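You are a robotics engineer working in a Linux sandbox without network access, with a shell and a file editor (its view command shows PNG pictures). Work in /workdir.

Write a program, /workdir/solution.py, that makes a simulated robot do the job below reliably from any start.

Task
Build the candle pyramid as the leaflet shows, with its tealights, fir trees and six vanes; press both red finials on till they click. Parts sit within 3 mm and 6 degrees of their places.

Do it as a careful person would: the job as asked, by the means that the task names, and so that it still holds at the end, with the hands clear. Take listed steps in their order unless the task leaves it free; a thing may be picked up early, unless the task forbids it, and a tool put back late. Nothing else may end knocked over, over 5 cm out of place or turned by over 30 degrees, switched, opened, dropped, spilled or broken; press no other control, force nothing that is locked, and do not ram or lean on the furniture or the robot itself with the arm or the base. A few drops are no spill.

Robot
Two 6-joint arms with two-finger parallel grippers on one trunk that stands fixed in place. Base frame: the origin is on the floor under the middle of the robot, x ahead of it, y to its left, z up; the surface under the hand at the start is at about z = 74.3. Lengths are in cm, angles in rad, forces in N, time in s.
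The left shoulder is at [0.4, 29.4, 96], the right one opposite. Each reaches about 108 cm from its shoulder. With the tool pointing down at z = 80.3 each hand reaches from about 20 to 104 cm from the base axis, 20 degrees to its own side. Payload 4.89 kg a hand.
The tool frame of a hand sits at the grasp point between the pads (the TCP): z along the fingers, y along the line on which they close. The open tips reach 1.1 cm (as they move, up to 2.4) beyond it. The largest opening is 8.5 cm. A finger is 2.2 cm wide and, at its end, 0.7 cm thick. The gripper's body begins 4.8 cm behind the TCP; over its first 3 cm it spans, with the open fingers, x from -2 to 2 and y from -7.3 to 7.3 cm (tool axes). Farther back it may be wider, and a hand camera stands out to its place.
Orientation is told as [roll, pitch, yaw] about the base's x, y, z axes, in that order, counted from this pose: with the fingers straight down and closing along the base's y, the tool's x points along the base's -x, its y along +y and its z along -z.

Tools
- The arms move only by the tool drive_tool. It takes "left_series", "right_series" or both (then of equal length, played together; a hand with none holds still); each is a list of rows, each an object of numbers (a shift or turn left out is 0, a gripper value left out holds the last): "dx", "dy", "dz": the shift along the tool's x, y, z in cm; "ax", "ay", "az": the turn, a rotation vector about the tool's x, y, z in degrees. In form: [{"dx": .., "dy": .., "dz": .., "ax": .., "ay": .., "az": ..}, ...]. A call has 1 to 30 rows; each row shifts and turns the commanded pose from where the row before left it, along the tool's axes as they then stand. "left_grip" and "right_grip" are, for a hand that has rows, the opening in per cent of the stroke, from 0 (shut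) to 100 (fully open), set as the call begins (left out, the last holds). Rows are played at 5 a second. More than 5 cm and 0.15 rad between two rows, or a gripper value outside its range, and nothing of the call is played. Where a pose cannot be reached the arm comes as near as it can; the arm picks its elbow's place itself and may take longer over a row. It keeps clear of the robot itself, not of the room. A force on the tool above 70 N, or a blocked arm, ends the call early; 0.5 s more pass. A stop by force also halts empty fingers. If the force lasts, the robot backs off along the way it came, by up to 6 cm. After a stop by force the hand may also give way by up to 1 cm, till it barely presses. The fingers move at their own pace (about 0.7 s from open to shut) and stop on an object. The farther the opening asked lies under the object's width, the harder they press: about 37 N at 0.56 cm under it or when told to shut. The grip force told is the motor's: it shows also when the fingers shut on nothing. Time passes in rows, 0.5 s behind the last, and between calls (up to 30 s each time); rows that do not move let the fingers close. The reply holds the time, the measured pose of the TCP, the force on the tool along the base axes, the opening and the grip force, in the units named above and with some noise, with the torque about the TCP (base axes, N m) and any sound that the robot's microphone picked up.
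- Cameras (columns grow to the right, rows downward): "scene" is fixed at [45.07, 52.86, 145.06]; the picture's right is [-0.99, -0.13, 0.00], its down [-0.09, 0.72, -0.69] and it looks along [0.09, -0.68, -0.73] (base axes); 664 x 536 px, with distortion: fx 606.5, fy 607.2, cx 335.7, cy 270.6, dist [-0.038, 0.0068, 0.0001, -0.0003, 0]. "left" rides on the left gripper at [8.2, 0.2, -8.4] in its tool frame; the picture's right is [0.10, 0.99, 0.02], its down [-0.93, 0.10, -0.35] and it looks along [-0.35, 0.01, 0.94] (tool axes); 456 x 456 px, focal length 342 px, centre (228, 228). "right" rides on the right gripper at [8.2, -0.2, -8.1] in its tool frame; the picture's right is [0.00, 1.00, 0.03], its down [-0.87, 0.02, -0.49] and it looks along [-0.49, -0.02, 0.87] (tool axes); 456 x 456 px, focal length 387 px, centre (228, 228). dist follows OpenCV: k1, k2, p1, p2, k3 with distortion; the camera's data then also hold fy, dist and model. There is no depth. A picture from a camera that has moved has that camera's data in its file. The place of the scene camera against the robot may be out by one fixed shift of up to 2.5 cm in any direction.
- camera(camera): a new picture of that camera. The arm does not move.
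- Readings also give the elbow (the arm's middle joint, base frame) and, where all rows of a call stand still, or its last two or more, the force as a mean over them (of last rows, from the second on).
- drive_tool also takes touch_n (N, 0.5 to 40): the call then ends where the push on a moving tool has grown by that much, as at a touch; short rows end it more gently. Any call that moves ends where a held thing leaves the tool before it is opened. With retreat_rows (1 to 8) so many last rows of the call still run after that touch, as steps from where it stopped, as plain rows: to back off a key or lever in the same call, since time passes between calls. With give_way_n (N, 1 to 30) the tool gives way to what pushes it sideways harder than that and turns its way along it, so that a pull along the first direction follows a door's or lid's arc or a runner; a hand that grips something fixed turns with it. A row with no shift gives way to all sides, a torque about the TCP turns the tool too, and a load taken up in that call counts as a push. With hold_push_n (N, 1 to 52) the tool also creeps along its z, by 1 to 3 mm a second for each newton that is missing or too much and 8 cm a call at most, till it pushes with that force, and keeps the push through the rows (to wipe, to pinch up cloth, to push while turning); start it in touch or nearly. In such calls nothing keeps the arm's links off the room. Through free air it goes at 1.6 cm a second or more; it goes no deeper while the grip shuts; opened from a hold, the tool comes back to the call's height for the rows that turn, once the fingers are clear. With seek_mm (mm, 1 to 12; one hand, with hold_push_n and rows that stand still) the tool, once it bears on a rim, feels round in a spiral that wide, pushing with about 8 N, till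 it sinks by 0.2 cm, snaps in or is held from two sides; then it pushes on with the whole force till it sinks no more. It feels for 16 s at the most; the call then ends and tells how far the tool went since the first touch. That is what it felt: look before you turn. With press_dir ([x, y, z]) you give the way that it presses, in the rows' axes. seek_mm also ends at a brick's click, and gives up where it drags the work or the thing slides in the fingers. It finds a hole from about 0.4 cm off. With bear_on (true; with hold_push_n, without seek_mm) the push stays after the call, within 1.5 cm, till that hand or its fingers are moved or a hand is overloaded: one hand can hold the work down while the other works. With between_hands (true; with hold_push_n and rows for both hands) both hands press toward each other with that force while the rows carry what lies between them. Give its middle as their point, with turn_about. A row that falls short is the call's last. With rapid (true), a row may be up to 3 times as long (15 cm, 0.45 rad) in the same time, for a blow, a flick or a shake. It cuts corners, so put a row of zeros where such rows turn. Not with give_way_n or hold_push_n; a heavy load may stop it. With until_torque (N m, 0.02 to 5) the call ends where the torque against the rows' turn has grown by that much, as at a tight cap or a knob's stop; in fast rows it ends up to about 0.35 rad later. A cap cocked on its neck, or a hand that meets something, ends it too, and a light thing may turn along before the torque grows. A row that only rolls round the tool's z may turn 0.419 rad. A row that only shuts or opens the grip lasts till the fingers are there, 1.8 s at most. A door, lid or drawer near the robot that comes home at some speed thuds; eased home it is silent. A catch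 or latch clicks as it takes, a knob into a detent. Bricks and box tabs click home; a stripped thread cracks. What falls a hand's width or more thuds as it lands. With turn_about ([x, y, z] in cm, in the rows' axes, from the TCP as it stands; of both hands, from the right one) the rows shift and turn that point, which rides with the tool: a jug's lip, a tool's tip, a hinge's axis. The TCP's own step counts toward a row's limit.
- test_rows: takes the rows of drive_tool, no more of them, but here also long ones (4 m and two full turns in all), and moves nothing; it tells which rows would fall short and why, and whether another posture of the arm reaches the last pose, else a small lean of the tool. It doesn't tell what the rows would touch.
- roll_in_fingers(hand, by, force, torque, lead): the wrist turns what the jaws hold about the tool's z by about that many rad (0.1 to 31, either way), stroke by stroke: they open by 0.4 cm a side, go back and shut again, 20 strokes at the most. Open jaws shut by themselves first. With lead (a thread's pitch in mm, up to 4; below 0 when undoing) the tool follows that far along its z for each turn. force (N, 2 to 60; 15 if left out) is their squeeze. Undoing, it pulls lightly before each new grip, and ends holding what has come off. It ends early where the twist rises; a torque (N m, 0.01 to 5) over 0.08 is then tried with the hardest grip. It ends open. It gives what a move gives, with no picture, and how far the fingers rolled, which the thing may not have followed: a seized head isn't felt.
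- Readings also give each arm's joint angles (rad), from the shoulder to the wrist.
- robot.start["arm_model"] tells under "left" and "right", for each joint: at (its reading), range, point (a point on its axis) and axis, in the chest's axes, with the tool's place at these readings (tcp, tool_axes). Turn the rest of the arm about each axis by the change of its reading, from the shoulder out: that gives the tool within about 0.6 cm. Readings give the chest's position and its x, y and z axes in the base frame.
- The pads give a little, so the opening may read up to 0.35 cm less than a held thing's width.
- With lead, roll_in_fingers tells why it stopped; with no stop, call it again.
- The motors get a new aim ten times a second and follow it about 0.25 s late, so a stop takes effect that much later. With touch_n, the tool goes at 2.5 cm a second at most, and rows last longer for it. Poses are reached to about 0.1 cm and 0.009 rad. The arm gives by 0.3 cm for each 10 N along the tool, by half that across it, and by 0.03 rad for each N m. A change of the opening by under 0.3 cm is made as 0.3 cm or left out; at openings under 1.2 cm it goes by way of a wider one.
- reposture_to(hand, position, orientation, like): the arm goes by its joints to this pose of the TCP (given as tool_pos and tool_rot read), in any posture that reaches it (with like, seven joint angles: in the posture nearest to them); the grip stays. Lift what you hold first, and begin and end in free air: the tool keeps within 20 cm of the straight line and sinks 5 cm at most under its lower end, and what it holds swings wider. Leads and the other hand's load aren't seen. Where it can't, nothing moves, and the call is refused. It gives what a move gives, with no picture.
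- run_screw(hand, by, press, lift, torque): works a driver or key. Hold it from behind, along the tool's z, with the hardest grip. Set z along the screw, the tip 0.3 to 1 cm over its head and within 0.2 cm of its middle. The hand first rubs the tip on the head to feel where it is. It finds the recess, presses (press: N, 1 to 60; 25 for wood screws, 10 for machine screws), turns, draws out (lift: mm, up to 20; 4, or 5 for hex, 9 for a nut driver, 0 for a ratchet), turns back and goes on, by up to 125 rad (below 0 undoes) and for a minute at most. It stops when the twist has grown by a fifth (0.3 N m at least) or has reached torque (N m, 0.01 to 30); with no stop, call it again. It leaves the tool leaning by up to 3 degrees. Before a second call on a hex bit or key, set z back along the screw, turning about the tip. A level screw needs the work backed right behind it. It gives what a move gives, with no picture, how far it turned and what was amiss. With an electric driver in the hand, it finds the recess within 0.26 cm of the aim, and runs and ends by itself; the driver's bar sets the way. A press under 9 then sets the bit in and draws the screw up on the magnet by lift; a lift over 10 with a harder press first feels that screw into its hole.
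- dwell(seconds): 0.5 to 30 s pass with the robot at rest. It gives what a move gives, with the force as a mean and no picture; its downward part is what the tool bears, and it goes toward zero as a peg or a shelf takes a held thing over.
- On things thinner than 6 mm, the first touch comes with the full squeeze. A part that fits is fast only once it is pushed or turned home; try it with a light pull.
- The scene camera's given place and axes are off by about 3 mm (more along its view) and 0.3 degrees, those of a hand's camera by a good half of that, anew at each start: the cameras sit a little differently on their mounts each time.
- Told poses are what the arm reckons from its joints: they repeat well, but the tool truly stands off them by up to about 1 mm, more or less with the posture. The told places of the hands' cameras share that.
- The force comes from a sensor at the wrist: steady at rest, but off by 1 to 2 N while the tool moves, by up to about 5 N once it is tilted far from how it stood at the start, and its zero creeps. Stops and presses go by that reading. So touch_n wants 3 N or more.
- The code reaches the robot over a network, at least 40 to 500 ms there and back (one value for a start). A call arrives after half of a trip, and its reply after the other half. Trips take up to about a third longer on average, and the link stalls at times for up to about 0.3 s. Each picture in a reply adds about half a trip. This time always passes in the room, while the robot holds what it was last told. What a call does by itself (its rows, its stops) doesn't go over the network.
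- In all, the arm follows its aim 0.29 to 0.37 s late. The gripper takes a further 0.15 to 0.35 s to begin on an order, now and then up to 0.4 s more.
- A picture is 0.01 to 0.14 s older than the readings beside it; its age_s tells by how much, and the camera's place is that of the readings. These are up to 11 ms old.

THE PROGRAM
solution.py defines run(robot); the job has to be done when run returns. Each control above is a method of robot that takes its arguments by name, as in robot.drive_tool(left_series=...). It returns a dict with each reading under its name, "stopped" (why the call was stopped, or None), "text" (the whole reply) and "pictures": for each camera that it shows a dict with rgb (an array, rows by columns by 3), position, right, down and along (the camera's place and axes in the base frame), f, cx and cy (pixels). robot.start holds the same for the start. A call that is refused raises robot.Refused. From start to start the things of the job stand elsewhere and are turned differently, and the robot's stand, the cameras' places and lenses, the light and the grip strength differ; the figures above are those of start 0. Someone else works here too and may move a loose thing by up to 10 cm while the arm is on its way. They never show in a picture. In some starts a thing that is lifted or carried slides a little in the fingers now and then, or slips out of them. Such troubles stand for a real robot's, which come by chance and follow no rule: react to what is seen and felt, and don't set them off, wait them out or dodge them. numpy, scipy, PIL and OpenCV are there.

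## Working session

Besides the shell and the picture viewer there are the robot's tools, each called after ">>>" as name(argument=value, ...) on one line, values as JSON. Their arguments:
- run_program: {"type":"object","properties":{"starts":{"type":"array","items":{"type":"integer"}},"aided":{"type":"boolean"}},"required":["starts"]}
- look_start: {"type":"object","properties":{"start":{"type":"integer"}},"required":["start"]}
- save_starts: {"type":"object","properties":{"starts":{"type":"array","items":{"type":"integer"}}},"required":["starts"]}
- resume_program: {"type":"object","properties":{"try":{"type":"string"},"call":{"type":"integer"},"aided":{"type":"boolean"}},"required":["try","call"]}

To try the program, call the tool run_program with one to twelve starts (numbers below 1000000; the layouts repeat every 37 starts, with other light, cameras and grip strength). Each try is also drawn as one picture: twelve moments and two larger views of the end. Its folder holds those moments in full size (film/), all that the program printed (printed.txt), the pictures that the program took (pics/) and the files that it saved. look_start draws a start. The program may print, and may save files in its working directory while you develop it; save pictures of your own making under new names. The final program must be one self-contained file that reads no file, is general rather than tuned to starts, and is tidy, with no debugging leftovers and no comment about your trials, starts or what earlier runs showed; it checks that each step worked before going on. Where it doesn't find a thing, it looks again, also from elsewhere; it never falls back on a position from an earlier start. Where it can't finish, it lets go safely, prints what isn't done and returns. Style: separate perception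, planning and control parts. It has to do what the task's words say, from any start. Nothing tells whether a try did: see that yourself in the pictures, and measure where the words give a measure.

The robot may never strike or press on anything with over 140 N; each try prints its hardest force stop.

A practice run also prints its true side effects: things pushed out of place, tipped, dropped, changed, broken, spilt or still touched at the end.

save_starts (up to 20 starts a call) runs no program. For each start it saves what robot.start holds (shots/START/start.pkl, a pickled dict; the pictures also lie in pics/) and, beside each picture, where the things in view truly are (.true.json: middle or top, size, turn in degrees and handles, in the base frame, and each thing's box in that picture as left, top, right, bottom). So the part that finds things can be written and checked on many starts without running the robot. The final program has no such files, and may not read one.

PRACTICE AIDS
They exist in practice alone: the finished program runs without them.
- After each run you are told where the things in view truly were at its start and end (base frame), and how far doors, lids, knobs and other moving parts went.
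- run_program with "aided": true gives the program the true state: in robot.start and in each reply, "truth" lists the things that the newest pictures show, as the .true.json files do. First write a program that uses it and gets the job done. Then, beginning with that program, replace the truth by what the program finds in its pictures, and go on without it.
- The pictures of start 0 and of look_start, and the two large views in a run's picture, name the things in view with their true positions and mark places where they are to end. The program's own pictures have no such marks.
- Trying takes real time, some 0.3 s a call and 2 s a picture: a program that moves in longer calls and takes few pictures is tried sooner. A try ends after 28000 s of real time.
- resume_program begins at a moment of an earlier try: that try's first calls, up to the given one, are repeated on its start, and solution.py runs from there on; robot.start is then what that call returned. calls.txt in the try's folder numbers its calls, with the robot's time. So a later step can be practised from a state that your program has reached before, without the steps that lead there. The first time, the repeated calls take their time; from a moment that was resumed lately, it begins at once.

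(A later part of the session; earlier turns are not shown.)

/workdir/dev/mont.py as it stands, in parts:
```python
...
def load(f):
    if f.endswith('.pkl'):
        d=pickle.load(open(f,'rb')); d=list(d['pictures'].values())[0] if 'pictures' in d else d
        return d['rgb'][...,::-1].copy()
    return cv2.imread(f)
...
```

```bash
cd /workdir && cat src/50_kinematics.py src/55_routes.py src/60_grasps.py src/70_control.py
```

```text
# ============================================================================ planning

TOOL_DOWN = np.diag([-1.0, 1.0, -1.0])
SIDES = ("left", "right")


class Setback(Exception):
    """A step did not work out; the job looks again and tries anew."""


def other(side):
    return SIDES[side == "left"]


def tool_pose(position, angles):
    pose = shift(position)
    pose[:3, :3] = Rotation.from_euler("xyz", angles).as_matrix() @ TOOL_DOWN
    return pose


def carried(poses, points):
    """Points of a tool frame (n x 3), for each of many poses."""
    return points @ poses[:, :3, :3].transpose(0, 2, 1) + poses[:, None, :3, 3]


class Kinematics:
    """Closed-form joint angles of one arm, elbow up. The right arm mirrors the left one."""

    def __init__(self, side, start):
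        model = start["arm_model"][side]
        points, axes = np.array(model["point"]), np.array(model["axis"])
        self.mirror = np.array([1.0, 1.0 if side == "left" else -1.0, 1.0])
        self.root = np.array(start["chest position"]) + points[0]
        self.upper = norm(cross(points[3] - points[1], axes[1]))
        self.fore = norm(cross(points[4] - points[3], axes[1]))
        self.aside = abs(dot(points[5] - points[0], axes[1]))
        self.neck = abs(dot(points[6] - points[5], axes[5]))
        self.tool = abs(dot(model["tcp"] - points[5], axes[6]))

    def solve(self, poses):
        """Per pose: swing, pitch, roll and spin of the tool, shoulder and elbow angle."""
        poses = np.reshape(poses, (-1, 4, 4))
        axes = poses[:, :3, :3] * self.mirror * self.mirror[:, None] @ TOOL_DOWN
        wrist = (poses[:, :3, 3] - self.root) * self.mirror + self.tool * axes[:, :, 2]
        spread = np.maximum(norm(wrist[:, :2]), self.aside + 0.1)
        swing = np.arctan2(wrist[:, 1], wrist[:, 0]) + np.arcsin(self.aside / spread)
        ahead, across = heading(swing), heading(swing + np.pi / 2)
        pitch = np.arctan2(dot(ahead, axes[:, :, 2]), axes[:, 2, 2])
        roll = -np.arcsin(np.clip(dot(across, axes[:, :, 2]), -1, 1))
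        spin = np.arctan2(dot(across, axes[:, :, 0]), dot(across, axes[:, :, 1]))
        out, up = dot(wrist, ahead) - self.neck * np.cos(pitch), wrist[:, 2] + self.neck * np.sin(pitch)
        cosine = (out ** 2 + up ** 2 - self.upper ** 2 - self.fore ** 2) / (2 * self.upper * self.fore)
        elbow = np.arccos(np.clip(cosine, -1, 1))
        shoulder = np.arctan2(out, up) - np.arctan2(self.fore * np.sin(elbow),
                                                    self.upper + self.fore * np.cos(elbow))
        return np.stack([swing, pitch, roll, spin, shoulder, elbow], 1)

    def slack(self, poses):
        """How far each pose keeps from joint limits and singular postures; below 0 it is out."""
        swing, pitch, roll, spin, shoulder, elbow = self.solve(poses).T
        wrist = shoulder + elbow - pitch
        return np.min([1.6 - abs(swing), 1.75 - abs(pitch), 1.3 - abs(roll), 2.98 - abs(spin),
                       shoulder + 0.9, 1.85 - shoulder, elbow - 0.2, 2.8 - elbow, wrist + 0.2, 4.5 - wrist], 0)

    def spheres(self, poses, opening):
        """Centres (poses x n x 3) and radii of spheres that fill the hand and the arm."""
        poses = np.reshape(poses, (-1, 4, 4))
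        swing, pitch, _, _, shoulder, elbow = self.solve(poses).T[..., None]
        ahead, across = heading(swing[:, 0]), heading(swing[:, 0] + np.pi / 2)
        bend = self.upper * (np.sin(shoulder) * ahead + np.cos(shoulder) * EZ)
        fore = self.fore * (np.sin(shoulder + elbow) * ahead + np.cos(shoulder + elbow) * EZ)
        neck = np.cos(pitch) * ahead - np.sin(pitch) * EZ
        links = [(bend + fore - self.aside * across + k * neck, 5.0) for k in (-3, 3)]
        links += [(bend + fore + k * across, 5.0) for k in (-6, 2)]
        links += [(bend + k * fore - 0.7 * across, 5.0) for k in (0.85, 0.68, 0.51, 0.34, 0.17)]
        links += [(bend - 2 * across, 7.0)] + [(k * bend - 14.5 * across, 7.5) for k in (1, 0.75, 0.5, 0.25, 0)]
        arm = np.stack([centre for centre, _ in links], 1) * self.mirror + self.root
        hand = hand_spheres(round(opening, 1))
        return np.hstack([carried(poses, hand[:, :3]), arm]), np.r_[hand[:, 3], [r for _, r in links]]

    def coordinates(self, pose):
        return np.r_[pose[:3, 3], self.solve(pose)[0, :4]]

    def poses(self, coordinates):
        swing = Rotation.from_euler("z", coordinates[:, 3:4])
        axes = (swing * Rotation.from_euler("YXZ", coordinates[:, 4:])).as_matrix() @ TOOL_DOWN
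        poses = np.tile(np.eye(4), (len(coordinates), 1, 1))
        poses[:, :3, :3] = axes * self.mirror * self.mirror[:, None]
        poses[:, :3, 3] = coordinates[:, :3]
        return poses

    def travel(self, pose, goals):
        """Roughly the seconds that it takes from a pose to each goal."""
        goals = np.reshape(goals, (-1, 4, 4))
        swing, pitch, roll, spin = (self.solve(goals) - self.solve(pose)).T[:4]
        turning = np.sqrt((swing + spin) ** 2 + pitch ** 2 + roll ** 2)
        return np.maximum(turning / 0.7, norm(goals[:, :3, 3] - pose[:3, 3]) / 23)

    def route(self, waypoints):
        """Poses one row apart through the waypoints, with rounded corners and soft ends."""
        knots = [self.coordinates(pose) for pose in waypoints]
        fine = np.vstack([np.linspace(a, b, 12) for a, b in zip(knots, knots[1:])])
        poses = self.poses(fine)
        turns = norm(turn_vector(poses[:-1, :3, :3].transpose(0, 2, 1) @ poses[1:, :3, :3]))
        clock = np.r_[0, np.cumsum(np.maximum(norm(np.diff(fine[:, :3], axis=0)) / 4.7, turns / 0.14) + 1e-9)]
        ticks = np.linspace(-1, clock[-1] + 1, int(np.ceil(clock[-1])) + 3)[1:, None] + np.linspace(-1, 1, 7)
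        return self.poses(np.stack([np.interp(ticks, clock, column).mean(1) for column in fine.T], 1))


def clearances(bodies, centres, radii, beyond=3.0):
    """For each sphere its distance from the nearest body, capped at beyond."""
    points = centres.reshape(-1, 3)
    radii = np.broadcast_to(radii, centres.shape[:-1]).ravel()
    gaps = np.full(len(points), beyond)
    for body in bodies:
        low, high = body.shape.bounds
        inside = local(body.pose, points) / body.scale
        near = body.scale * np.maximum(low - inside, inside - high).max(1) - radii < gaps
        if near.any():
            gaps[near] = np.minimum(gaps[near], body.scale * body.shape.distance(inside[near]) - radii[near])
    return gaps.reshape(centres.shape[:-1])


def sphere_gaps(centres, radii, others, other_radii):
    """For each sphere its distance from the nearest of some other spheres."""
    others = others.reshape(-1, len(other_radii), 3)
    other_radii, others = np.tile(other_radii, len(others)), others.reshape(-1, 3)
    squares = dot(centres, centres)[..., None] + dot(others, others) - 2 * centres @ others.T
    return (np.sqrt(np.maximum(squares, 0)) - other_radii).min(-1) - radii


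class Hand:
    """What is known of one arm: its readings, its camera's mount and the part that it holds."""

    def __init__(self, side, start):
        self.side, self.kinematics, self.load = side, Kinematics(side, start), None
        self.read(start)
        self.told_mount = inverse(self.pose) @ told_pose(start["pictures"][side])
        self.correction = np.eye(4)
        self.rest = tool_pose(self.kinematics.root + [36, -4 * self.kinematics.mirror[1], 15], np.zeros(3))

    def read(self, reply):
        self.pose = tool_pose(reply[f"{self.side}_tool_pos"], reply[f"{self.side}_tool_rot"])
        self.opening = float(np.clip(reply[f"{self.side}_gripper_width"], 0, 8.5))
        self.force = np.array(reply[f"{self.side}_contact_force"], float)

    @property
    def mount(self):
        return self.told_mount @ self.correction

    def fingers(self, pose=None, opening=None):
        return Body(finger_shape(round(self.opening if opening is None else opening, 1)),
                    self.pose if pose is None else pose)

    def spheres(self, poses=None, opening=None):
        """Spheres that fill the arm and what it holds."""
        poses = np.reshape(self.pose if poses is None else poses, (-1, 4, 4))
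        centres, radii = self.kinematics.spheres(poses, self.opening if opening is None else opening)
        if self.load is None:
            return centres, radii
        skin = self.load.shape.skin[:, :3]
        points = self.load.point(skin[::len(skin) // 70 + 1])
        return np.hstack([centres, carried(poses, points)]), np.r_[radii, np.zeros(len(points))]


def cheapest(costs, acceptable, limit=400):
    """The index of the cheapest finite cost that passes the test, or None."""
    order = np.argsort(costs)[:limit]
    return next((k for k in order if np.isfinite(costs[k]) and acceptable(k)), None)


def detours(hand, goal):
    """Waypoint lists from the hand's pose to the goal, the lowest first."""
    start = hand.pose
    yield [start, goal]

    def raised(pose, height, style):
        rise = max(height - pose[2, 3], 0)
        homeward = unit((hand.rest - pose)[:3, 3] * [1, 1, 0])
        return shift(rise * EZ + (0 * EZ, -7 * pose[:3, 2], (3 + 0.3 * rise) * homeward)[style]) @ pose

    heights = min(start[2, 3], goal[2, 3]) + np.array([4, 9, 15, 22, 30, 38])
    for via_rest in (False, True):
        for height in heights[heights < hand.rest[2, 3] + 16]:
            for first, last in ((0, 0), (1, 1), (0, 1), (1, 0), (2, 2), (0, 2), (2, 0)):
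                middle = [shift(0, 0, height - hand.rest[2, 3]) @ hand.rest] if via_rest else []
                yield [start, raised(start, height, first), *middle, raised(goal, height, last), goal]


def free_routes(hand, goal, obstacles, crowd=None, opening=None):
    """Routes to the goal that keep clear of the obstacles and of the crowd (spheres)."""
    least_slack = min(hand.kinematics.slack(hand.pose)[0] - 0.02, 0)
    for waypoints in detours(hand, goal):
        poses = hand.kinematics.route(waypoints)
        if hand.kinematics.slack(poses).min() < least_slack:
            continue
        centres, radii = hand.spheres(np.vstack([hand.pose[None], poses]), opening)
        between = np.arange(3 * len(poses) + 1)[:, None, None] / 3
        row = np.minimum(between.astype(int), len(poses) - 1)
        centres = centres[row.ravel()] + (between - row) * np.diff(centres, axis=0)[row.ravel()]
        gaps = clearances(obstacles, centres, radii)
        if crowd is not None:
            gaps = np.minimum(gaps, sphere_gaps(centres, radii, *crowd) - 1)
        from_ends = [gaps[k] - 0.15 + 0.15 * np.maximum(norm(centres - centres[k]) - 2, 0) for k in (0, -1)]
        if (gaps >= np.minimum(np.minimum(*from_ends), 1.8)).all():
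            yield poses


def vantage(hand, target, distance, penalty, obstacles, crowd=None, sees=None):
    """A free tool pose that aims the hand's camera at the target.

    penalty(directions, angles) rates the directions from the target to the camera and the
    wrist's angles, in seconds; sees(eye) may reject a place whose view is blocked.
    """
    kinematics = hand.kinematics
    swing = kinematics.solve(tool_pose(target, np.zeros(3)))[0, 0]
    grid = np.array(list(itertools.product(range(-80, 41, 10), range(-45, 46, 15), range(-150, 151, 30),
                                           (1.0, 1.2, 1.5))))
    angles, stretch = grid[:, :3] * DEG, grid[:, 3]
    poses = kinematics.poses(np.c_[np.zeros((len(grid), 3)), np.full(len(grid), swing), angles])
    cameras = poses @ hand.mount
    directions = -unit(cameras[:, :3, 2] - 0.12 * cameras[:, :3, 1])
    eyes = target + directions * distance * stretch[:, None]
    poses[:, :3, 3] = eyes - cameras[:, :3, 3]
    costs = penalty(directions, angles) + kinematics.travel(hand.pose, poses) + 8 * (stretch - 1)
    costs[kinematics.slack(poses) < 0.12] = np.inf

    def acceptable(k):
        centres, radii = hand.spheres(poses[k])
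        return ((crowd is None or sphere_gaps(centres, radii, *crowd).min() > 4)
                and (sees is None or sees(eyes[k])) and clearances(obstacles, centres, radii).min() > 2.5)

    best = cheapest(costs, acceptable, 1200)
    return None if best is None else poses[best]



APPROACH = 4.5


@dataclass(eq=False)
class Grasp:
    """A tool pose in a part's frame, the width between the pads, and a cost in seconds."""
    tool: np.ndarray
    width: float
    cost: float
    gap: float = 1.0

    @property
    def opening(self):
        return self.width + self.gap


def pinches(tips, closing, approach, width, cost, gap=1.0):
    """The two grasps, half a turn apart, that put the middle of the finger tips at a point."""
    origin = np.asarray(tips) - tip_reach(width) * unit(approach)
    return [Grasp(frame(origin, side * closing, approach), width, cost, gap) for side in (1, -1)]


def leaning_pinches(scale, half_width, height, costs, x=0.0, deeper=0.0, beyond=np.inf):
    """Grasps across a part's y axis, by their lean from its z axis (costs maps degrees to cost).

    The pads' lowest corner is at the given height, and they reach no more than so far beyond
    the axis, which leaves room for the ground under a lying part.
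    """
    grasps = []
    for degrees, cost in costs.items():
        sine, cosine, side = np.sin(abs(degrees) * DEG), np.cos(degrees * DEG), -1 if degrees < 0 else 1
        corner = np.interp(abs(degrees), (0, 15, 30, 60, 90), (-1.1, -0.6, -0.3, 0.3, 0.8)) + deeper * sine
        corner = min(corner, scale * beyond - 2.2 * cosine)
        tips = [scale * x + side * (corner + 1.1 * cosine), 0, scale * height + 1.1 * sine]
        grasps += pinches(tips, EY, [side * sine, 0, -cosine], 2 * scale * half_width, cost)
    return grasps


def blade_pinches(scale, x, y, degrees, depth, cost, twist=0, gap=1.0):
    """Grasps on a blade's faces, from the given direction in its plane, past a point by depth."""
    blade = BLADE @ shift(x, y, 0) @ turn(EX * twist * DEG)
    approach = -blade[:3, :3] @ heading(degrees * DEG)
    return pinches(scale * blade[:3, 3] + depth * approach, blade[:3, 2], approach, 0.24 * scale, cost, gap)


def vane_pickups(vane):
    """Grasps that lift a vane as it lies and leave the end of its blade to the other hand."""
    scale, grasps = vane.scale, []
    for edge, lean, twist in itertools.product((1, -1), (0, 20, -20), (0, 12, -12, 24, -24)):
        grasps += blade_pinches(scale, 2.5, edge * 0.6, edge * (90 + lean), 0.55, 1 + abs(twist) / 8 + abs(lean) / 20,
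                                twist, 0.9 + abs(twist) / 50)
    for end, lean, twist, depth in itertools.product((1, -1), (0, 20, -20), (0, 15, -15), (0.6, 0.2)):
        block = shift(scale * np.array([0.15, 0, 0.9])) @ turn(EX * twist * DEG) @ turn(EY * lean * DEG)
        grasps += pinches(apply(block, [-1.1, 0, -end * depth]), block[:3, 1], -end * block[:3, 2], 1.1 * scale,
                          2.4 - 4 * depth + abs(twist) / 8 + abs(lean) / 20, 1.1 + abs(twist) / 50)
    down = -unit(vane.pose[2, :3] * [0, 1, 1])
    if abs(down[1]) > 0.9:
        across = cross(EX, down)
        corners = scale * np.vstack(vane.shape.hulls[:2])
        ends = (corners @ across).min(), (corners @ across).max()
        tips = np.mean(ends) * across + ((corners @ down).max() - 0.15) * down
        grasps += pinches(tips, across, -vane.pose[2, :3], ends[1] - ends[0], 4.5)
    return grasps


@lru_cache(maxsize=None)
def grasps_of(kind, scale):
    """The grasps with which a part can be put into the pyramid."""
    lean = lambda *sizes, **options: leaning_pinches(scale, *sizes, **options)
    if kind == "tealight":
        return lean(1.85, 0.62, {0: 0, 15: 2, 30: 5})
    if kind == "turntable":
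        return (lean(0.666, 5.5, {40: 0.5, 55: 0, 70: 1, 90: 3}, deeper=0.8)
                + lean(0.285, 17.2, {0: 3, 20: 3, 40: 4}, deeper=0.8))
    if kind == "tree":
        return lean(1.147, 1.15, {25: 0.5, 35: 0, 45: 0.3, 55: 1}) + lean(1.147, 1.0, {45: 5, 55: 4}, beyond=1.0)
    if kind == "post":
        return (lean(0.958, 11.7, {0: 0, 15: 0.3, 30: 0.6, 45: 1}) + lean(0.862, 7.5, {45: 1.5, 60: 1.5}, deeper=0.5)
                + lean(0.862, 7.5, {60: 3, 75: 3, 90: 4}, beyond=0.8))
    if kind == "crossbar":
        return [grasp for x, cost in ((3.5, 0), (5, 0.5), (6.5, 2), (2.5, 1.5))
                for grasp in lean(1.237, 0.1, {k: cost + abs(k) / 15 for k in (0, 20, -20, 40, -40)}, x=x)]
    if kind == "finial":
        return lean(0.92, 0.12, {0: 0, 30: 4, 50: 3, 60: 1, 70: 0, 80: 0.3, 90: 1, 100: 3}, beyond=0.75)
    if kind == "hub":
        return lean(0.844, 1.6, {0: 0, 15: 0.5, 30: 1, 45: 2})
    return [grasp for degrees in (-20, 0, 20, 40, 60)
            for grasp in blade_pinches(scale, 6.1, 0, degrees, 1.1, abs(degrees - 10) / 20) if grasp.tool[2, 0] > 0]


def symmetries(kind):
    """The turns about its z axis that leave a part as it is."""
    return np.array([turn(EZ * angle * DEG) for angle in range(0, 360, {"vane": 360, "crossbar": 180}.get(kind, 15))])


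def working_costs(hand, tools, opening, lift, scene, without=()):
    """The cost of working at each tool pose, backing off from it and lifting; inf if it can't be."""
    kinematics = hand.kinematics
    stages = np.array([tools, tools @ shift(0, 0, -1.5), tools @ shift(0, 0, -APPROACH), shift(0, 0, lift) @ tools])
    slack = kinematics.slack(stages).reshape(len(stages), -1).min(0)
    costs, reached = np.full(len(tools), np.inf), slack > 0.06
    if reached.any():
        centres, radii = kinematics.spheres(stages[:, reached], opening)
        room, floor = (clearances(bodies, centres, radii, 1.0).reshape(len(stages), reached.sum(), -1).min((0, 2))
                       for bodies in (scene.things(*without), scene.furniture()))
        _, pitch, roll, spin, _, _ = kinematics.solve(tools[reached]).T
        posture = 0.3 * spin ** 2 + roll ** 2 + 2 * np.maximum(pitch, 0) + 15 * np.maximum(0.35 - slack[reached], 0)
        costs[reached] = np.where((room > 0.03) & (floor > 0.03), posture + 8 * (1 - room) ** 3, np.inf)
    return costs


def lift_of(kind):
    """How far above its seat a part is brought in."""
    return {"crossbar": 8.3}.get(kind, JOINTS[kind][2] + 1.2)


def placings(hand, kind, tool, width, seats, scene, without=()):
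    """For each seat, the cost and the tool pose of the best way to put a part there with a grasp."""
    tools = np.array([seat.pose @ symmetries(kind) @ tool for seat in seats])
    costs = working_costs(hand, tools.reshape(-1, 4, 4), width + 0.8, lift_of(kind), scene, without)
    costs = costs.reshape(len(seats), -1)
    return costs.min(1), tools[np.arange(len(seats)), costs.argmin(1)]


def best_placing_cost(hand, kind, grasp, scene):
    """The same for the best free seat, if a turning carrier may be turned to suit."""
    seats, without = scene.free_seats(kind), ()
    if kind in ("tree", "vane"):
        seats, without = [seats[0].turned(angle * DEG) for angle in range(0, 360, 30)], scene.built(kind)
    return placings(hand, kind, grasp.tool, grasp.width, seats, scene, without)[0].min()


@dataclass
class Pickup:
    cost: float
    part: Body
    hand: Hand
    grasp: Grasp
    tool: np.ndarray


def plan_pickup(parts, hands, scene, shunned):
    """The best way to take up one of the parts, keeping off tool poses that failed before."""
    kind, scale, options = parts[0].kind, parts[0].scale, []
    afterwards = lru_cache(maxsize=None)(lambda hand, grasp: best_placing_cost(hand, kind, grasp, scene))
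    for part, hand in itertools.product(parts, hands):
        for grasp in vane_pickups(part) if kind == "vane" else grasps_of(kind, scale):
            tools = part.pose @ symmetries(kind) @ grasp.tool
            tools = tools[tools[:, 2, 2] < (-0.5 if kind == "vane" else 0.1)]
            if len(tools):
                costs = grasp.cost + working_costs(hand, tools, grasp.opening, 4, scene, [part])
                costs += shunning(tools, shunned) + 0.04 * abs(tools[:, 1, 3] - hand.rest[1, 3])
                if np.isfinite(costs.min()):
                    cost = costs.min() + (0 if kind == "vane" else afterwards(hand, grasp))
                    options.append(Pickup(cost, part, hand, grasp, tools[costs.argmin()]))
    best = min(options, key=lambda option: option.cost, default=None)
    if best is None or not np.isfinite(best.cost):
        raise Setback(f"no way to take up a {kind}")
    return best


def shunning(tools, shunned):
    """An extra cost for tool poses like those that failed before."""
    return sum(4 * np.exp(-norm((tools - pose)[:, :3, 3]) / 6 - ((tools - pose)[:, :3, :3] ** 2).sum((1, 2)))
               for pose in shunned)


def plan_handover(giver, taker, scene, shunned):
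    """Where the giver shows its vane, and the grasp with which the taker gets it there."""
    vane, options = giver.load, []
    places = [(x, y, scene.base.pose[2, 3] + z) for x in (32, 42, 52, 62) for y in (-28, -14, 0, 14) for z in (18, 36)]
    angles = DEG * np.array(list(itertools.product(range(-80, 21, 20), range(-60, 61, 20), range(-150, 151, 30))))
    swings = taker.kinematics.solve([tool_pose(place, np.zeros(3)) for place in places])[:, 0]
    takes = taker.kinematics.poses(np.array([[*place, swing, *turns] for place, swing in zip(places, swings)
                                             for turns in angles]))
    takes = takes[np.minimum(*map(taker.kinematics.slack, (takes, takes @ shift(0, 0, -APPROACH)))) > 0.3]
    for grasp in grasps_of("vane", vane.scale):
        gives = takes @ inverse(vane.pose @ grasp.tool)
        costs = (grasp.cost + best_placing_cost(taker, "vane", grasp, scene) + shunning(gives, shunned)
                 + giver.kinematics.travel(giver.pose, gives) + taker.kinematics.travel(taker.pose, takes))
        costs[np.minimum(*map(giver.kinematics.slack, (gives, gives @ shift(0, 0, -APPROACH)))) < 0.15] = np.inf
        own, others = hand_spheres(1.5), hand_spheres(round(giver.opening + 1, 1))
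        apart = sphere_gaps(apply(vane.pose @ grasp.tool, own[:, :3]), own[:, 3], others[:, :3], others[:, 3])
        if (apart > np.where(own[:, 3] > 1, 2.0, 0.5)).all():
            options += zip(costs, gives, takes, itertools.repeat(grasp))
    obstacles = scene.obstacles()

    def acceptable(k):
        _, give, take, _ = options[k]
        arms = [hand.spheres([pose, pose @ shift(0, 0, -APPROACH)], 2.0) for hand, pose in ((giver, give), (taker, take))]
        return ((sphere_gaps(*arms[0], *arms[1])[:, arms[0][1] > 3] > 3).all()
                and all(clearances(obstacles, *arm, 5.0).min() > 4 for arm in arms))

    best = cheapest(np.array([option[0] for option in options]), acceptable, 1500)
    if best is None:
        raise Setback("no place to hand the vane over")
    return options[best][1], options[best][3]


def plan_turning(hand, rotor, angle, scene):
    """A grasp on a rotor's axis and the tool poses that turn it by the angle, or by a part of it."""
    radius, height = {"hub": (0.844, 3.05), "turntable": (0.285, 17.5)}[rotor.kind]
    for stroke in (angle, angle / 2, angle / 3):
        arc = np.array([turn(EZ * part) for part in np.linspace(0, stroke, int(abs(stroke) / 0.1) + 2)])
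        options = []
        for grasp in leaning_pinches(rotor.scale, radius, height, {0: 0, 20: 2, 35: 4}):
            tools = rotor.pose @ symmetries(rotor.kind)[:, None] @ arc @ grasp.tool
            costs = sum(working_costs(hand, tools[:, k], grasp.opening, 0, scene, scene.riders(rotor))
                        for k in (0, len(arc) // 2, -1))
            costs[hand.kinematics.slack(tools).reshape(len(tools), -1).min(1) < 0.05] = np.inf
            options.append((grasp.cost + costs.min(), grasp, tools[costs.argmin()]))
        cost, grasp, tools = min(options, key=lambda option: option[0])
        if np.isfinite(cost):
            return grasp, tools
    raise Setback(f"no way to turn the {rotor.kind}")


def aligned(kind, pose, seat_pose):
    """The pose in which a part sits on its seat, with the least turn from how it is now."""
    if kind in ("vane", "crossbar"):
        return max(seat_pose @ symmetries(kind), key=lambda option: dot(option[:3, 0], pose[:3, 0]))
    goal = turn_onto(pose[:3, 2], seat_pose[:3, 2]) @ pose
    goal[:3, 3] = seat_pose[:3, 3]
    return goal

# ============================================================================ control


def rows_through(start, poses):
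    rows = []
    for before, after in zip([start, *poses], poses):
        step = inverse(before) @ after
        values = [*step[:3, 3], *turn_vector(step) / DEG]
        rows.append({key: round(float(v), 4) for key, v in zip(("dx", "dy", "dz", "ax", "ay", "az"), values)})
    return rows


def straight(start, goal, step):
    """Poses on the straight way to the goal, at most step apart."""
    rotation, run = turn_vector(goal @ inverse(start)), (goal - start)[:3, 3]
    count = int(np.ceil(max(norm(run) / step, norm(rotation) / 0.12, 1)))
    return [shift(run * k) @ about(start[:3, 3], turn(rotation * k)) @ start
            for k in np.arange(1, count + 1) / count]


class Rig:
    """Moves the arms and takes the pictures."""

    def __init__(self, robot, scene):
        self.robot, self.scene = robot, scene
        self.hands = {side: Hand(side, robot.start) for side in SIDES}
        self.reply = robot.start

    def partner(self, hand):
        return self.hands[other(hand.side)]

    def drive(self, hand, poses, opening=None, **options):
        """Plays the poses as rows; returns why the robot stopped early, or None."""
        rows = rows_through(hand.pose, poses)
        if opening is not None:
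            options[f"{hand.side}_grip"] = float(np.clip(100 * opening / 8.5, 0, 100))
        for first in range(0, len(rows), 30):
            self.reply = self.robot.drive_tool(**{f"{hand.side}_series": rows[first:first + 30]}, **options)
            for each in self.hands.values():
                each.read(self.reply)
            if self.reply["stopped"]:
                break
        return self.reply["stopped"]

    def go(self, hand, goal, opening=None):
        """Travels through free air to the goal; the other arm makes way if it has to."""
        partner, obstacles = self.partner(hand), self.scene.obstacles()
        widest = max(hand.opening, opening or 0)
        poses = next(free_routes(hand, goal, obstacles, partner.spheres(), widest), None)
        if poses is None:
            raise Setback(f"no free way for the {hand.side} arm")
        stopped = self.drive(hand, poses, opening)
        if stopped or norm((hand.pose - goal)[:3, 3]) > 1.5:
            raise Setback(f"the {hand.side} arm did not arrive: {stopped}")

    def view(self, camera, picture=None):
        picture = picture or self.robot.camera(camera=camera)["pictures"][camera]
        pose = told_pose(picture)
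        if camera in self.hands:
            hand = self.hands[camera]
            hand.pose = pose @ inverse(hand.told_mount)
            pose = pose @ hand.correction
        return View(picture, pose, camera, {side: hand.pose for side, hand in self.hands.items()},
                    [hand.fingers() for hand in self.hands.values()])
```

```bash
cd /workdir && cat dev/D.py dev/survey0.py dev/fake.py dev/dry.py dev/ed.py dev/t_plan.py
```

```text
"""dev helpers: loads all src files into one namespace"""
import glob,pickle,json,time,sys,os
_src=''.join(open(f).read() for f in sorted(glob.glob('/workdir/src/*.py')))
open(f'/workdir/tmp/all.py','w').write(_src)
exec(compile(_src,'/workdir/tmp/all.py','exec'))
np.set_printoptions(suppress=True,precision=3,linewidth=170)
SV=sorted(int(os.path.basename(f)[:-4]) for f in glob.glob('/workdir/data/sv/*.pkl'))
def load_views(n):
    d=pickle.load(open(f'/workdir/data/sv/{n}.pkl','rb')); out=[]
    for s,tag,pic,tools,op in d['log']:
        v=View(pic,told_pose(pic),s,tools,[Body(finger_shape(round(op[k],1)),tools[k]) for k in tools]); v.tag=tag; v.op=op; out.append(v)
    return out
def truth(n):
    T={}
    for f in glob.glob(f'/workdir/shots/{n%37}/pics/*.true.json'):
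        j=json.load(open(f))
        for t in (j if isinstance(j,list) else j['things']): T[(t['name'],tuple(t['centre']))]=t
    return list(T.values())
def overlay(v,bodies,others=(),centre=None,half=None,size=456,pose=None,text=None,cols=((0,255,0),(0,255,255),(255,0,255))):
    if centre is None: c=v.size/2-.5; h=v.size.max()/2
    else: c=v.project(np.asarray(centre,float)); h=half*v.focal[0]/norm(centre-v.eye)
    k=size/2/h; M=np.array([[k,0,size/2-k*c[0]],[0,k,size/2-k*c[1]]])
    im=cv2.warpAffine(v.rgb[...,::-1],M,(size,size),flags=cv2.INTER_CUBIC)
    for i,b in enumerate(bodies):
        o=visible_outline(b,v,list(others)+list(bodies)); px=v.project(apply(b.parent(v)@b.pose,b.scale*o.points),pose)
        for p in (px*k+M[:,2]).round().astype(int):
            if 0<=p[0]<size and 0<=p[1]<size: im[p[1],p[0]]=cols[i%len(cols)]
    if text: cv2.putText(im,text,(3,12),0,.42,(255,255,255),1)
    return im
def mont(ims,cols,out='/workdir/v/a.png'):
    ims=list(ims)
    while len(ims)%cols: ims.append(ims[0]*0)
    cv2.imwrite(out,np.vstack([np.hstack(ims[k:k+cols]) for k in range(0,len(ims),cols)]))
def cal_views(n):
    V=[v for v in load_views(n) if v.tag!='rest']; P,s,C,M=pickle.load(open(f'/workdir/tmp/cal{n}.pkl','rb'))
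    for v,c in zip(V,C): v.pose=c
    pal=palettes(V,P)
    for v in V: v.palette=pal[v.camera]
    return V,Body(BASE,P,s)
def true_bodies(n,s):
    out=[]
    for t in truth(n):
        kind=next(k for k,w in (('tealight','tealight'),('turntable','turntable'),('tree','tree'),('post','post'),('crossbar','crossbar'),('hub','hub'),('finial','finial'),('vane','wooden vane'),(None,'')) if w in t['name'])
        if kind and t.get('tilt',0)<5:
            sh=SHAPES[kind]; out.append((kind,Body(sh,upright(t['centre'],t['yaw']*DEG)@shift(-s*sh.middle),s)))
    return out
def paramfit(make,p0,sig,obs,reaches=(3,2,1.5,1,1,.8)):
    """make(p)->Shape ; obs=[(view,pose,scale,others)] ; numeric fit of shape parameters"""
    p=np.array(p0,float); sig=np.array(sig,float)
    for reach in reaches:
        sh=make(p); shs=[make(p+1e-4*e) for e in np.eye(len(p))]; H=np.diag(sig**-2.); g=-H@(p-p0); a=b=0
        for v,pose,s,others in obs:
            body=Body(sh,pose,s); o=visible_outline(body,v,others)
            if len(o.points)<4: continue
            m=EdgeMatch(body,o,v,v.pose,reach); J=[]
            for s2 in shs:
                q=s2.outline(local(pose,v.eye)/s).points; d=q[((o.points[:,None]-q)**2).sum(-1).argmin(1)]-o.points; d[norm(d)>2e-3]=0
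                J.append(dot(s*d@pose[:3,:3].T,m.gradient)/1e-4)
            J=np.array(J).T; w=m.weights(reach); H+=(J.T*w*4)@J; g+=(J.T*w*4)@m.offset; a+=w.sum(); b+=m.share.sum()
        p+=np.linalg.solve(H,g)
    return p,a/(b+1)
NOTES=[]
def NOTE(*a): NOTES.append(a)
TRUEKINDS={'red tealight':'tealight','turntable with spindle':'turntable','green fir tree':'tree','turned post':'post','brown crossbar':'crossbar','slotted vane hub':'hub','wooden vane':'vane','red finial':'finial'}
import pickle,time
np.set_printoptions(suppress=True)
def find_base(views):
    g=np.stack(np.meshgrid(np.arange(25,110,.5),np.arange(-55,55,.5),[76.6],indexing='ij'),-1)[:,:,0]
    tot=0;cnt=0
    for v in views:
        f=v.rgb.astype(np.float32); w=np.tanh(6*np.log((f[...,0]+30)/(f[...,2]+30))); px=v.project(g); k=v.shows(px)
        tot=tot+sample(w,px)*k; cnt=cnt+k
    m=(tot/np.maximum(cnt,1)).astype(np.float32); best=(-9,)
    o=np.stack(np.mgrid[-36:37,-36:37],-1)*.5
    for yaw in np.arange(-130,-49,3)*DEG:
        x=o@heading(yaw)[:2]; y=o@heading(yaw+np.pi/2)[:2]
        ins=(abs(x)<11.5)&(abs(y)<7.7); out=(abs(x)<15)&(y<8.5)&(y>-11.5)&~((abs(x)<12.3)&(abs(y)<8.4))
        r=cv2.filter2D(m,-1,(ins/ins.sum()-out/out.sum()).astype(np.float32)); k=np.unravel_index(r.argmax(),r.shape)
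        if r[k]>best[0]: best=(r[k],g[k],yaw)
    return upright(best[1],best[2])

class Sc:
    def obstacles(s): return s.b
def run(robot):
    S=robot.start; sc=Sc(); rig=Rig(robot,sc); log=[]; out=open('log.txt','w')
    def snap(s,tag):
        pic=robot.camera(camera=s)['pictures'][s]; v=rig.view(s,pic)
        log.append((s,tag,pic,v.tools,{k:h.opening for k,h in rig.hands.items()}))
    base=find_base([View(p,told_pose(p),c) for c,p in S['pictures'].items()])
    sc.b=[Body(s,base) for s in keep_out_shapes()+[Shape([box(-48,-10,-28,16,-3,20)],spacing=5),Shape([box(-48,50,-28,16,-3,5)],spacing=5)]]
    for h in rig.hands.values(): rig.drive(h,straight(h.pose,shift(0,0,111-h.pose[2,3])@h.pose,3))
    rig.go(rig.hands['right'],rig.hands['right'].rest)
    for s,h in rig.hands.items():
        m=h.kinematics.mirror[1]
        for tag,(x,y),d,dr,spin in (('end0',(30,-7),46,(0,-.1,1),0),('end1',(30,-8),44,(-.6,-.5,1),0),('mid',(8,-12),42,(0,-.15,1),0),('cal0',(0,-3),38,(-.45,0,1),-90),('cal1',(0,0),25,(0,-1,1),0),('cal2',(0,-3),36,(.2,.1,1),90)):
            w=base[:3,:3]@unit(np.array(dr)*[-m,1,1])
            P=vantage(h,apply(base,[-m*x,y,0]),d,lambda D,A:20*angle_between(D,w)+(3 if spin else .5)*abs(A[:,2]+spin*DEG),sc.b,rig.partner(h).spheres())
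            try: rig.go(h,P,2.0 if tag=='cal2' else 8.5)
            except Setback as e: print(tag,e); continue
            print(s,tag,rig.reply['time_s'],(h.kinematics.solve(P)/DEG).round(),file=out)
            snap(s,tag)
        rig.go(h,h.rest,8.5); snap(s,'rest')
    snap('scene','rest')
    pickle.dump(dict(start=S,log=log,base=base),open('survey.pkl','wb'))
"""kinematic stand-in robot for dry runs"""
import pickle,numpy as np
class Fake:
    class Refused(Exception): pass
    def __init__(s,S,start):
        s.S=S; s.start=start; s.t=0; s.P={d:S.tool_pose(start[d+'_tool_pos'],start[d+'_tool_rot']) for d in S.SIDES}; s.w={d:8.5 for d in S.SIDES}
        s.M={d:S.inverse(s.P[d])@S.told_pose(start['pictures'][d]) for d in S.SIDES}
    def drive_tool(s,**k):
        S=s.S; r={'stopped':None,'text':''}
        for d in S.SIDES:
            for row in k.get(d+'_series',[]):
                t=[row.get(a,0) for a in ('dx','dy','dz')]; a=np.radians([row.get(a,0) for a in ('ax','ay','az')])
                assert np.linalg.norm(t)<=5 and np.linalg.norm(a)<=.15,(t,a)
                s.P[d]=s.P[d]@S.shift(t)@S.turn(a); s.t+=.2
            if d+'_grip' in k: s.w[d]=k[d+'_grip']*.085
            r.update({d+'_tool_pos':s.P[d][:3,3],d+'_tool_rot':S.Rotation.from_matrix(s.P[d][:3,:3]@S.TOOL_DOWN).as_euler('xyz'),d+'_gripper_width':s.w[d],d+'_contact_force':[0,0,0]})
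        s.t+=.7; r['time_s']=s.t; return r
    def test_rows(s,**k): return {'text':''}
    def camera(s,camera):
        p=dict(s.start['pictures'][camera])
        if camera in s.P: C=s.P[camera]@s.M[camera]; p.update(position=C[:3,3],right=C[:3,0],down=C[:3,1],along=C[:3,2])
        return {'pictures':{camera:p}}
import sys,pickle,time,os
sys.path[:0]=['/workdir','/workdir/dev']; os.chdir('/workdir/tmp')
import solution as S
from fake import Fake
for n in map(int,sys.argv[1:]):
    if n in (15,31): continue
    t=time.time()
    try: r=Fake(S,pickle.load(open(f'/workdir/shots/{n}/start.pkl','rb'))); S.run(r); print(n,'ok',round(r.t),round(time.time()-t,1))
    except Exception as e: print(n,'FAIL',repr(e))
def sub(f,a,b):
    import glob
    if '/' not in f: f=glob.glob(f'/workdir/src/{f}*')[0]
    s=open(f).read(); assert s.count(a)==1,(f,a,s.count(a)); open(f,'w').write(s.replace(a,b))
def redef(f,start,new):
    """replace the def/class that begins with `start` (incl. indentation) by new text"""
    import glob,re
    if '/' not in f: f=glob.glob(f'/workdir/src/{f}*')[0]
    L=open(f).read().split('\n'); idx=[i for i,l in enumerate(L) if l.startswith(start)]; assert len(idx)==1,(start,idx)
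    i=idx[0]; ind=len(start)-len(start.lstrip()); j=i+1
    while j<len(L) and (not L[j].strip() or len(L[j])-len(L[j].lstrip())>ind): j+=1
    while not L[j-1].strip(): j-=1
    open(f,'w').write('\n'.join(L[:i]+(new.strip('\n').split('\n') if new else [])+L[j:]))
from D import *
for n in map(int,sys.argv[1:]):
    V,b=cal_views(n); st=pickle.load(open(f'/workdir/shots/{n}/start.pkl','rb')); H=[Hand(s,st) for s in SIDES]
    for h in H: h.pose=h.rest
    sc=Scene(b); sc.loose=[Body(SHAPES[k],p,b.scale) for k,p in pickle.load(open(f'/workdir/tmp/found{n}.pkl','rb'))]; out=[]; t=time.time()
    for kind in JOINTS:
        for i in range(COUNTS[kind]):
            parts=[p for p in sc.loose if p.kind==kind]; seat=sc.free_seats(kind)[0]; part=parts[0]
            try:
                p=plan_pickup(parts,H,sc,[]); part=p.part; s=f'{kind[:2]}:{p.hand.side[0]}{p.cost:.0f}/{angle_between(p.tool[:3,2],-EZ)/DEG:.0f}'; h,g=p.hand,p.grasp
                if kind=='vane':
                    s+=f'w{g.width:.1f}'; h.load=Body(part.shape,inverse(p.tool)@part.pose,b.scale,h.side); h.pose=p.tool; h.opening=g.width; tk=H[h is H[0]]
                    try: give,g=plan_handover(h,tk,sc,[])
                    finally: h.load=None
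                    h=tk
                    if i==0: s+=str(np.minimum(placings(h,kind,g.tool,g.width,[seat.turned(a*DEG-yaw_of(seat.pose)) for a in range(0,360,30)],sc)[0],99).round().astype(int))
                c,T=placings(h,kind,g.tool,g.width,sc.free_seats(kind),sc); seat=sc.free_seats(kind)[c.argmin()]
                if kind in('tree','vane'): s+=f'>{c.min():.0f}'
            except Setback as e: s=f'!!{e}'
            out.append(s); sc.loose.remove(part); sc.fill(seat,part.at(seat.pose))
    print(n,b.pose[:2,3].round(),round(time.time()-t),' '.join(out))
```

View /workdir/start0/pics/000_scene.png

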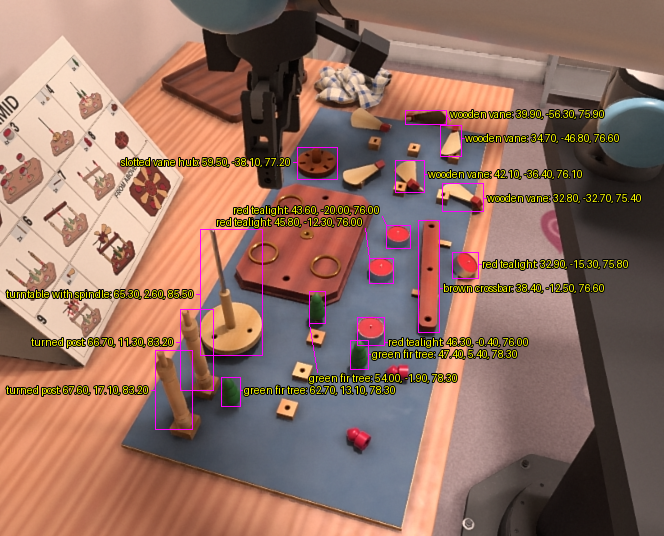

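```bash
cd /workdir && ls runs | tail -20; ls runs/008_start1; cat runs/008_start1/calls.txt | head -12; cat runs/008_start1/log.txt; cd dev; OMP_NUM_THREADS=1 python t_plan.py 0 1
```

```text
003_start0
004_start36
005_start0
005_start17
005_start24
006_start0
006_start17
006_start24
007_start0
008_start1
008_start12
008_start14
008_start2
008_start25
008_start3
008_start30
008_start4
008_start5
008_start8
calls.txt
film
film.png
log.txt
pics
printed.txt
solution.py
survey.pkl
1 1.1 s drive_tool
2 3.0 s drive_tool
3 5.5 s drive_tool
4 7.6 s drive_tool
5 8.1 s camera
6 10.9 s drive_tool
7 11.3 s camera
8 14.4 s drive_tool
9 14.9 s camera
10 19.6 s drive_tool
11 20.1 s camera
12 24.2 s drive_tool
left end0 7.6 [[-4. 20. -0.  0. 28. 54.]]
left end1 10.9 [[-33.  16.  26.  33.  19.  82.]]
left mid 14.4 [[-35.  12.  13. -21.  25.  67.]]
left cal0 19.6 [[-34.   0.  -0.  95.  38.  54.]]
left cal1 24.2 [[-37. -17.  18.   9.  33.  92.]]
left cal2 29.0 [[-35.   2.  15. -84.  38.  58.]]
right end0 37.0 [[ 7. 10. -0.  0. 11. 78.]]
right end1 40.2 [[-29.  11.  30.  41.  10.  95.]]
right mid 43.5 [[-18.  10.  -0.   0.  18.  75.]]
right cal0 47.8 [[-23.  10.  -0.  92.  42.  44.]]
right cal1 51.4 [[-19. -40.  -1.  89.  23. 127.]]
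right cal2 58.5 [[-20.   0.  -0. -91.  25.  75.]]
0 [ 58. -18.] 33 te:r1/0 te:r1/0 te:r2/0 te:l2/17 tu:l1/55 tr:l2/36>1 tr:l2/35>2 tr:r3/36>3 po:l1/0 po:l1/0 cr:r2/2 fi:l5/25 fi:l6/21 hu:r0/0 va:r1/33w1.1[99 99 99  3  4  2 99 99 99 99 99 99]>2 va:r2/28w1.1>2 va:r2/14w0.2>inf va:r3/47w0.2>inf va:r5/14w1.1>inf va:l8/44w0.2>inf
1 [68. -5.] 29 te:r1/1 te:r1/1 te:l2/1 te:r2/1 tu:l1/55 tr:l1/35>1 tr:l2/35>2 tr:l3/36>inf po:l0/0 po:l1/0 cr:r2/1 fi:l5/23 fi:l5/32 hu:r0/0 va:r1/11w1.1[99  6 99  2  1  2 99 99 99 99 99 99]>2 va:r2/3w1.1>2 va:r2/30w0.2>inf va:r2/46w1.1>inf va:r4/29w0.2>5 va:r6/0w3.0>inf
```

```bash
cd /workdir && grep -rhoE "stopped in row[^\"]{0,420}" runs/*/printed.txt runs/*/log.txt 2>/dev/null | cut -c1-420 | sort | uniq | head -5; python - <<'E'
import pickle
s=pickle.load(open('/workdir/shots/0/start.pkl','rb')); print([k for k in s]); print(s['left_tool_pos'],s['left_tool_rot'],s['pictures']['left']['position'],s['pictures']['left']['right'])
E
head -c 2500 runs/007_start0/printed.txt; ls runs/007_start0
```

```text
stopped in row 13 (right hand): the force on the tool passed its limit at 97 N (the readings are from after the stop); the commanded pose is now the measured one [-17.83 -42.51 -13.31] [-17.87 -42.48 -13.24] [ 17.18  35.72 -81.45] [0.    0.001 0.001]
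stopped in row 15 (left hand): the force on the tool passed its limit at 88 N (the readings are from after the stop); the commanded pose is now the measured one [  8.88  24.63 -25.29] [  8.9   24.65 -25.28] [56.8  62.76 14.35] [-0.001  0.     0.002]
stopped in row 6 (left hand): the force on the tool passed its limit at 87 N (the readings are from after the stop); the commanded pose is now the measured one [ -6.77  41.33 -27.1 ] [ -6.89  41.37 -27.02] [ -7.52  71.65 -94.31] [ 0.001 -0.     0.   ]
stopped in row 6 (right hand): the force on the tool changed by as much as was asked; the commanded pose now lies on the row's line, as far along as the tool got
stopped in row 7 (right hand): the force on the tool changed by as much as was asked; the commanded pose now lies on the row's line, as far along as the tool got
['stopped', 'text', 'time_s', 'left_tool_pos', 'left_tool_rot', 'left_contact_force', 'left_torque', 'left_gripper_width', 'left_grip_force', 'left_joint angles', 'left_elbow', 'right_tool_pos', 'right_tool_rot', 'right_contact_force', 'right_torque', 'right_gripper_width', 'right_grip_force', 'right_joint angles', 'right_elbow', 'chest position', 'chest axes', 'pictures', 'arm_model']
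[55.78, 5.25, 109.75] [0.0, 0.0, 0.0] [ 47.5    5.5  118.25] [-0.1039  0.9943 -0.024 ]
calls.txt
film
film.png
log.txt
pics
printed.txt
solution.py
```

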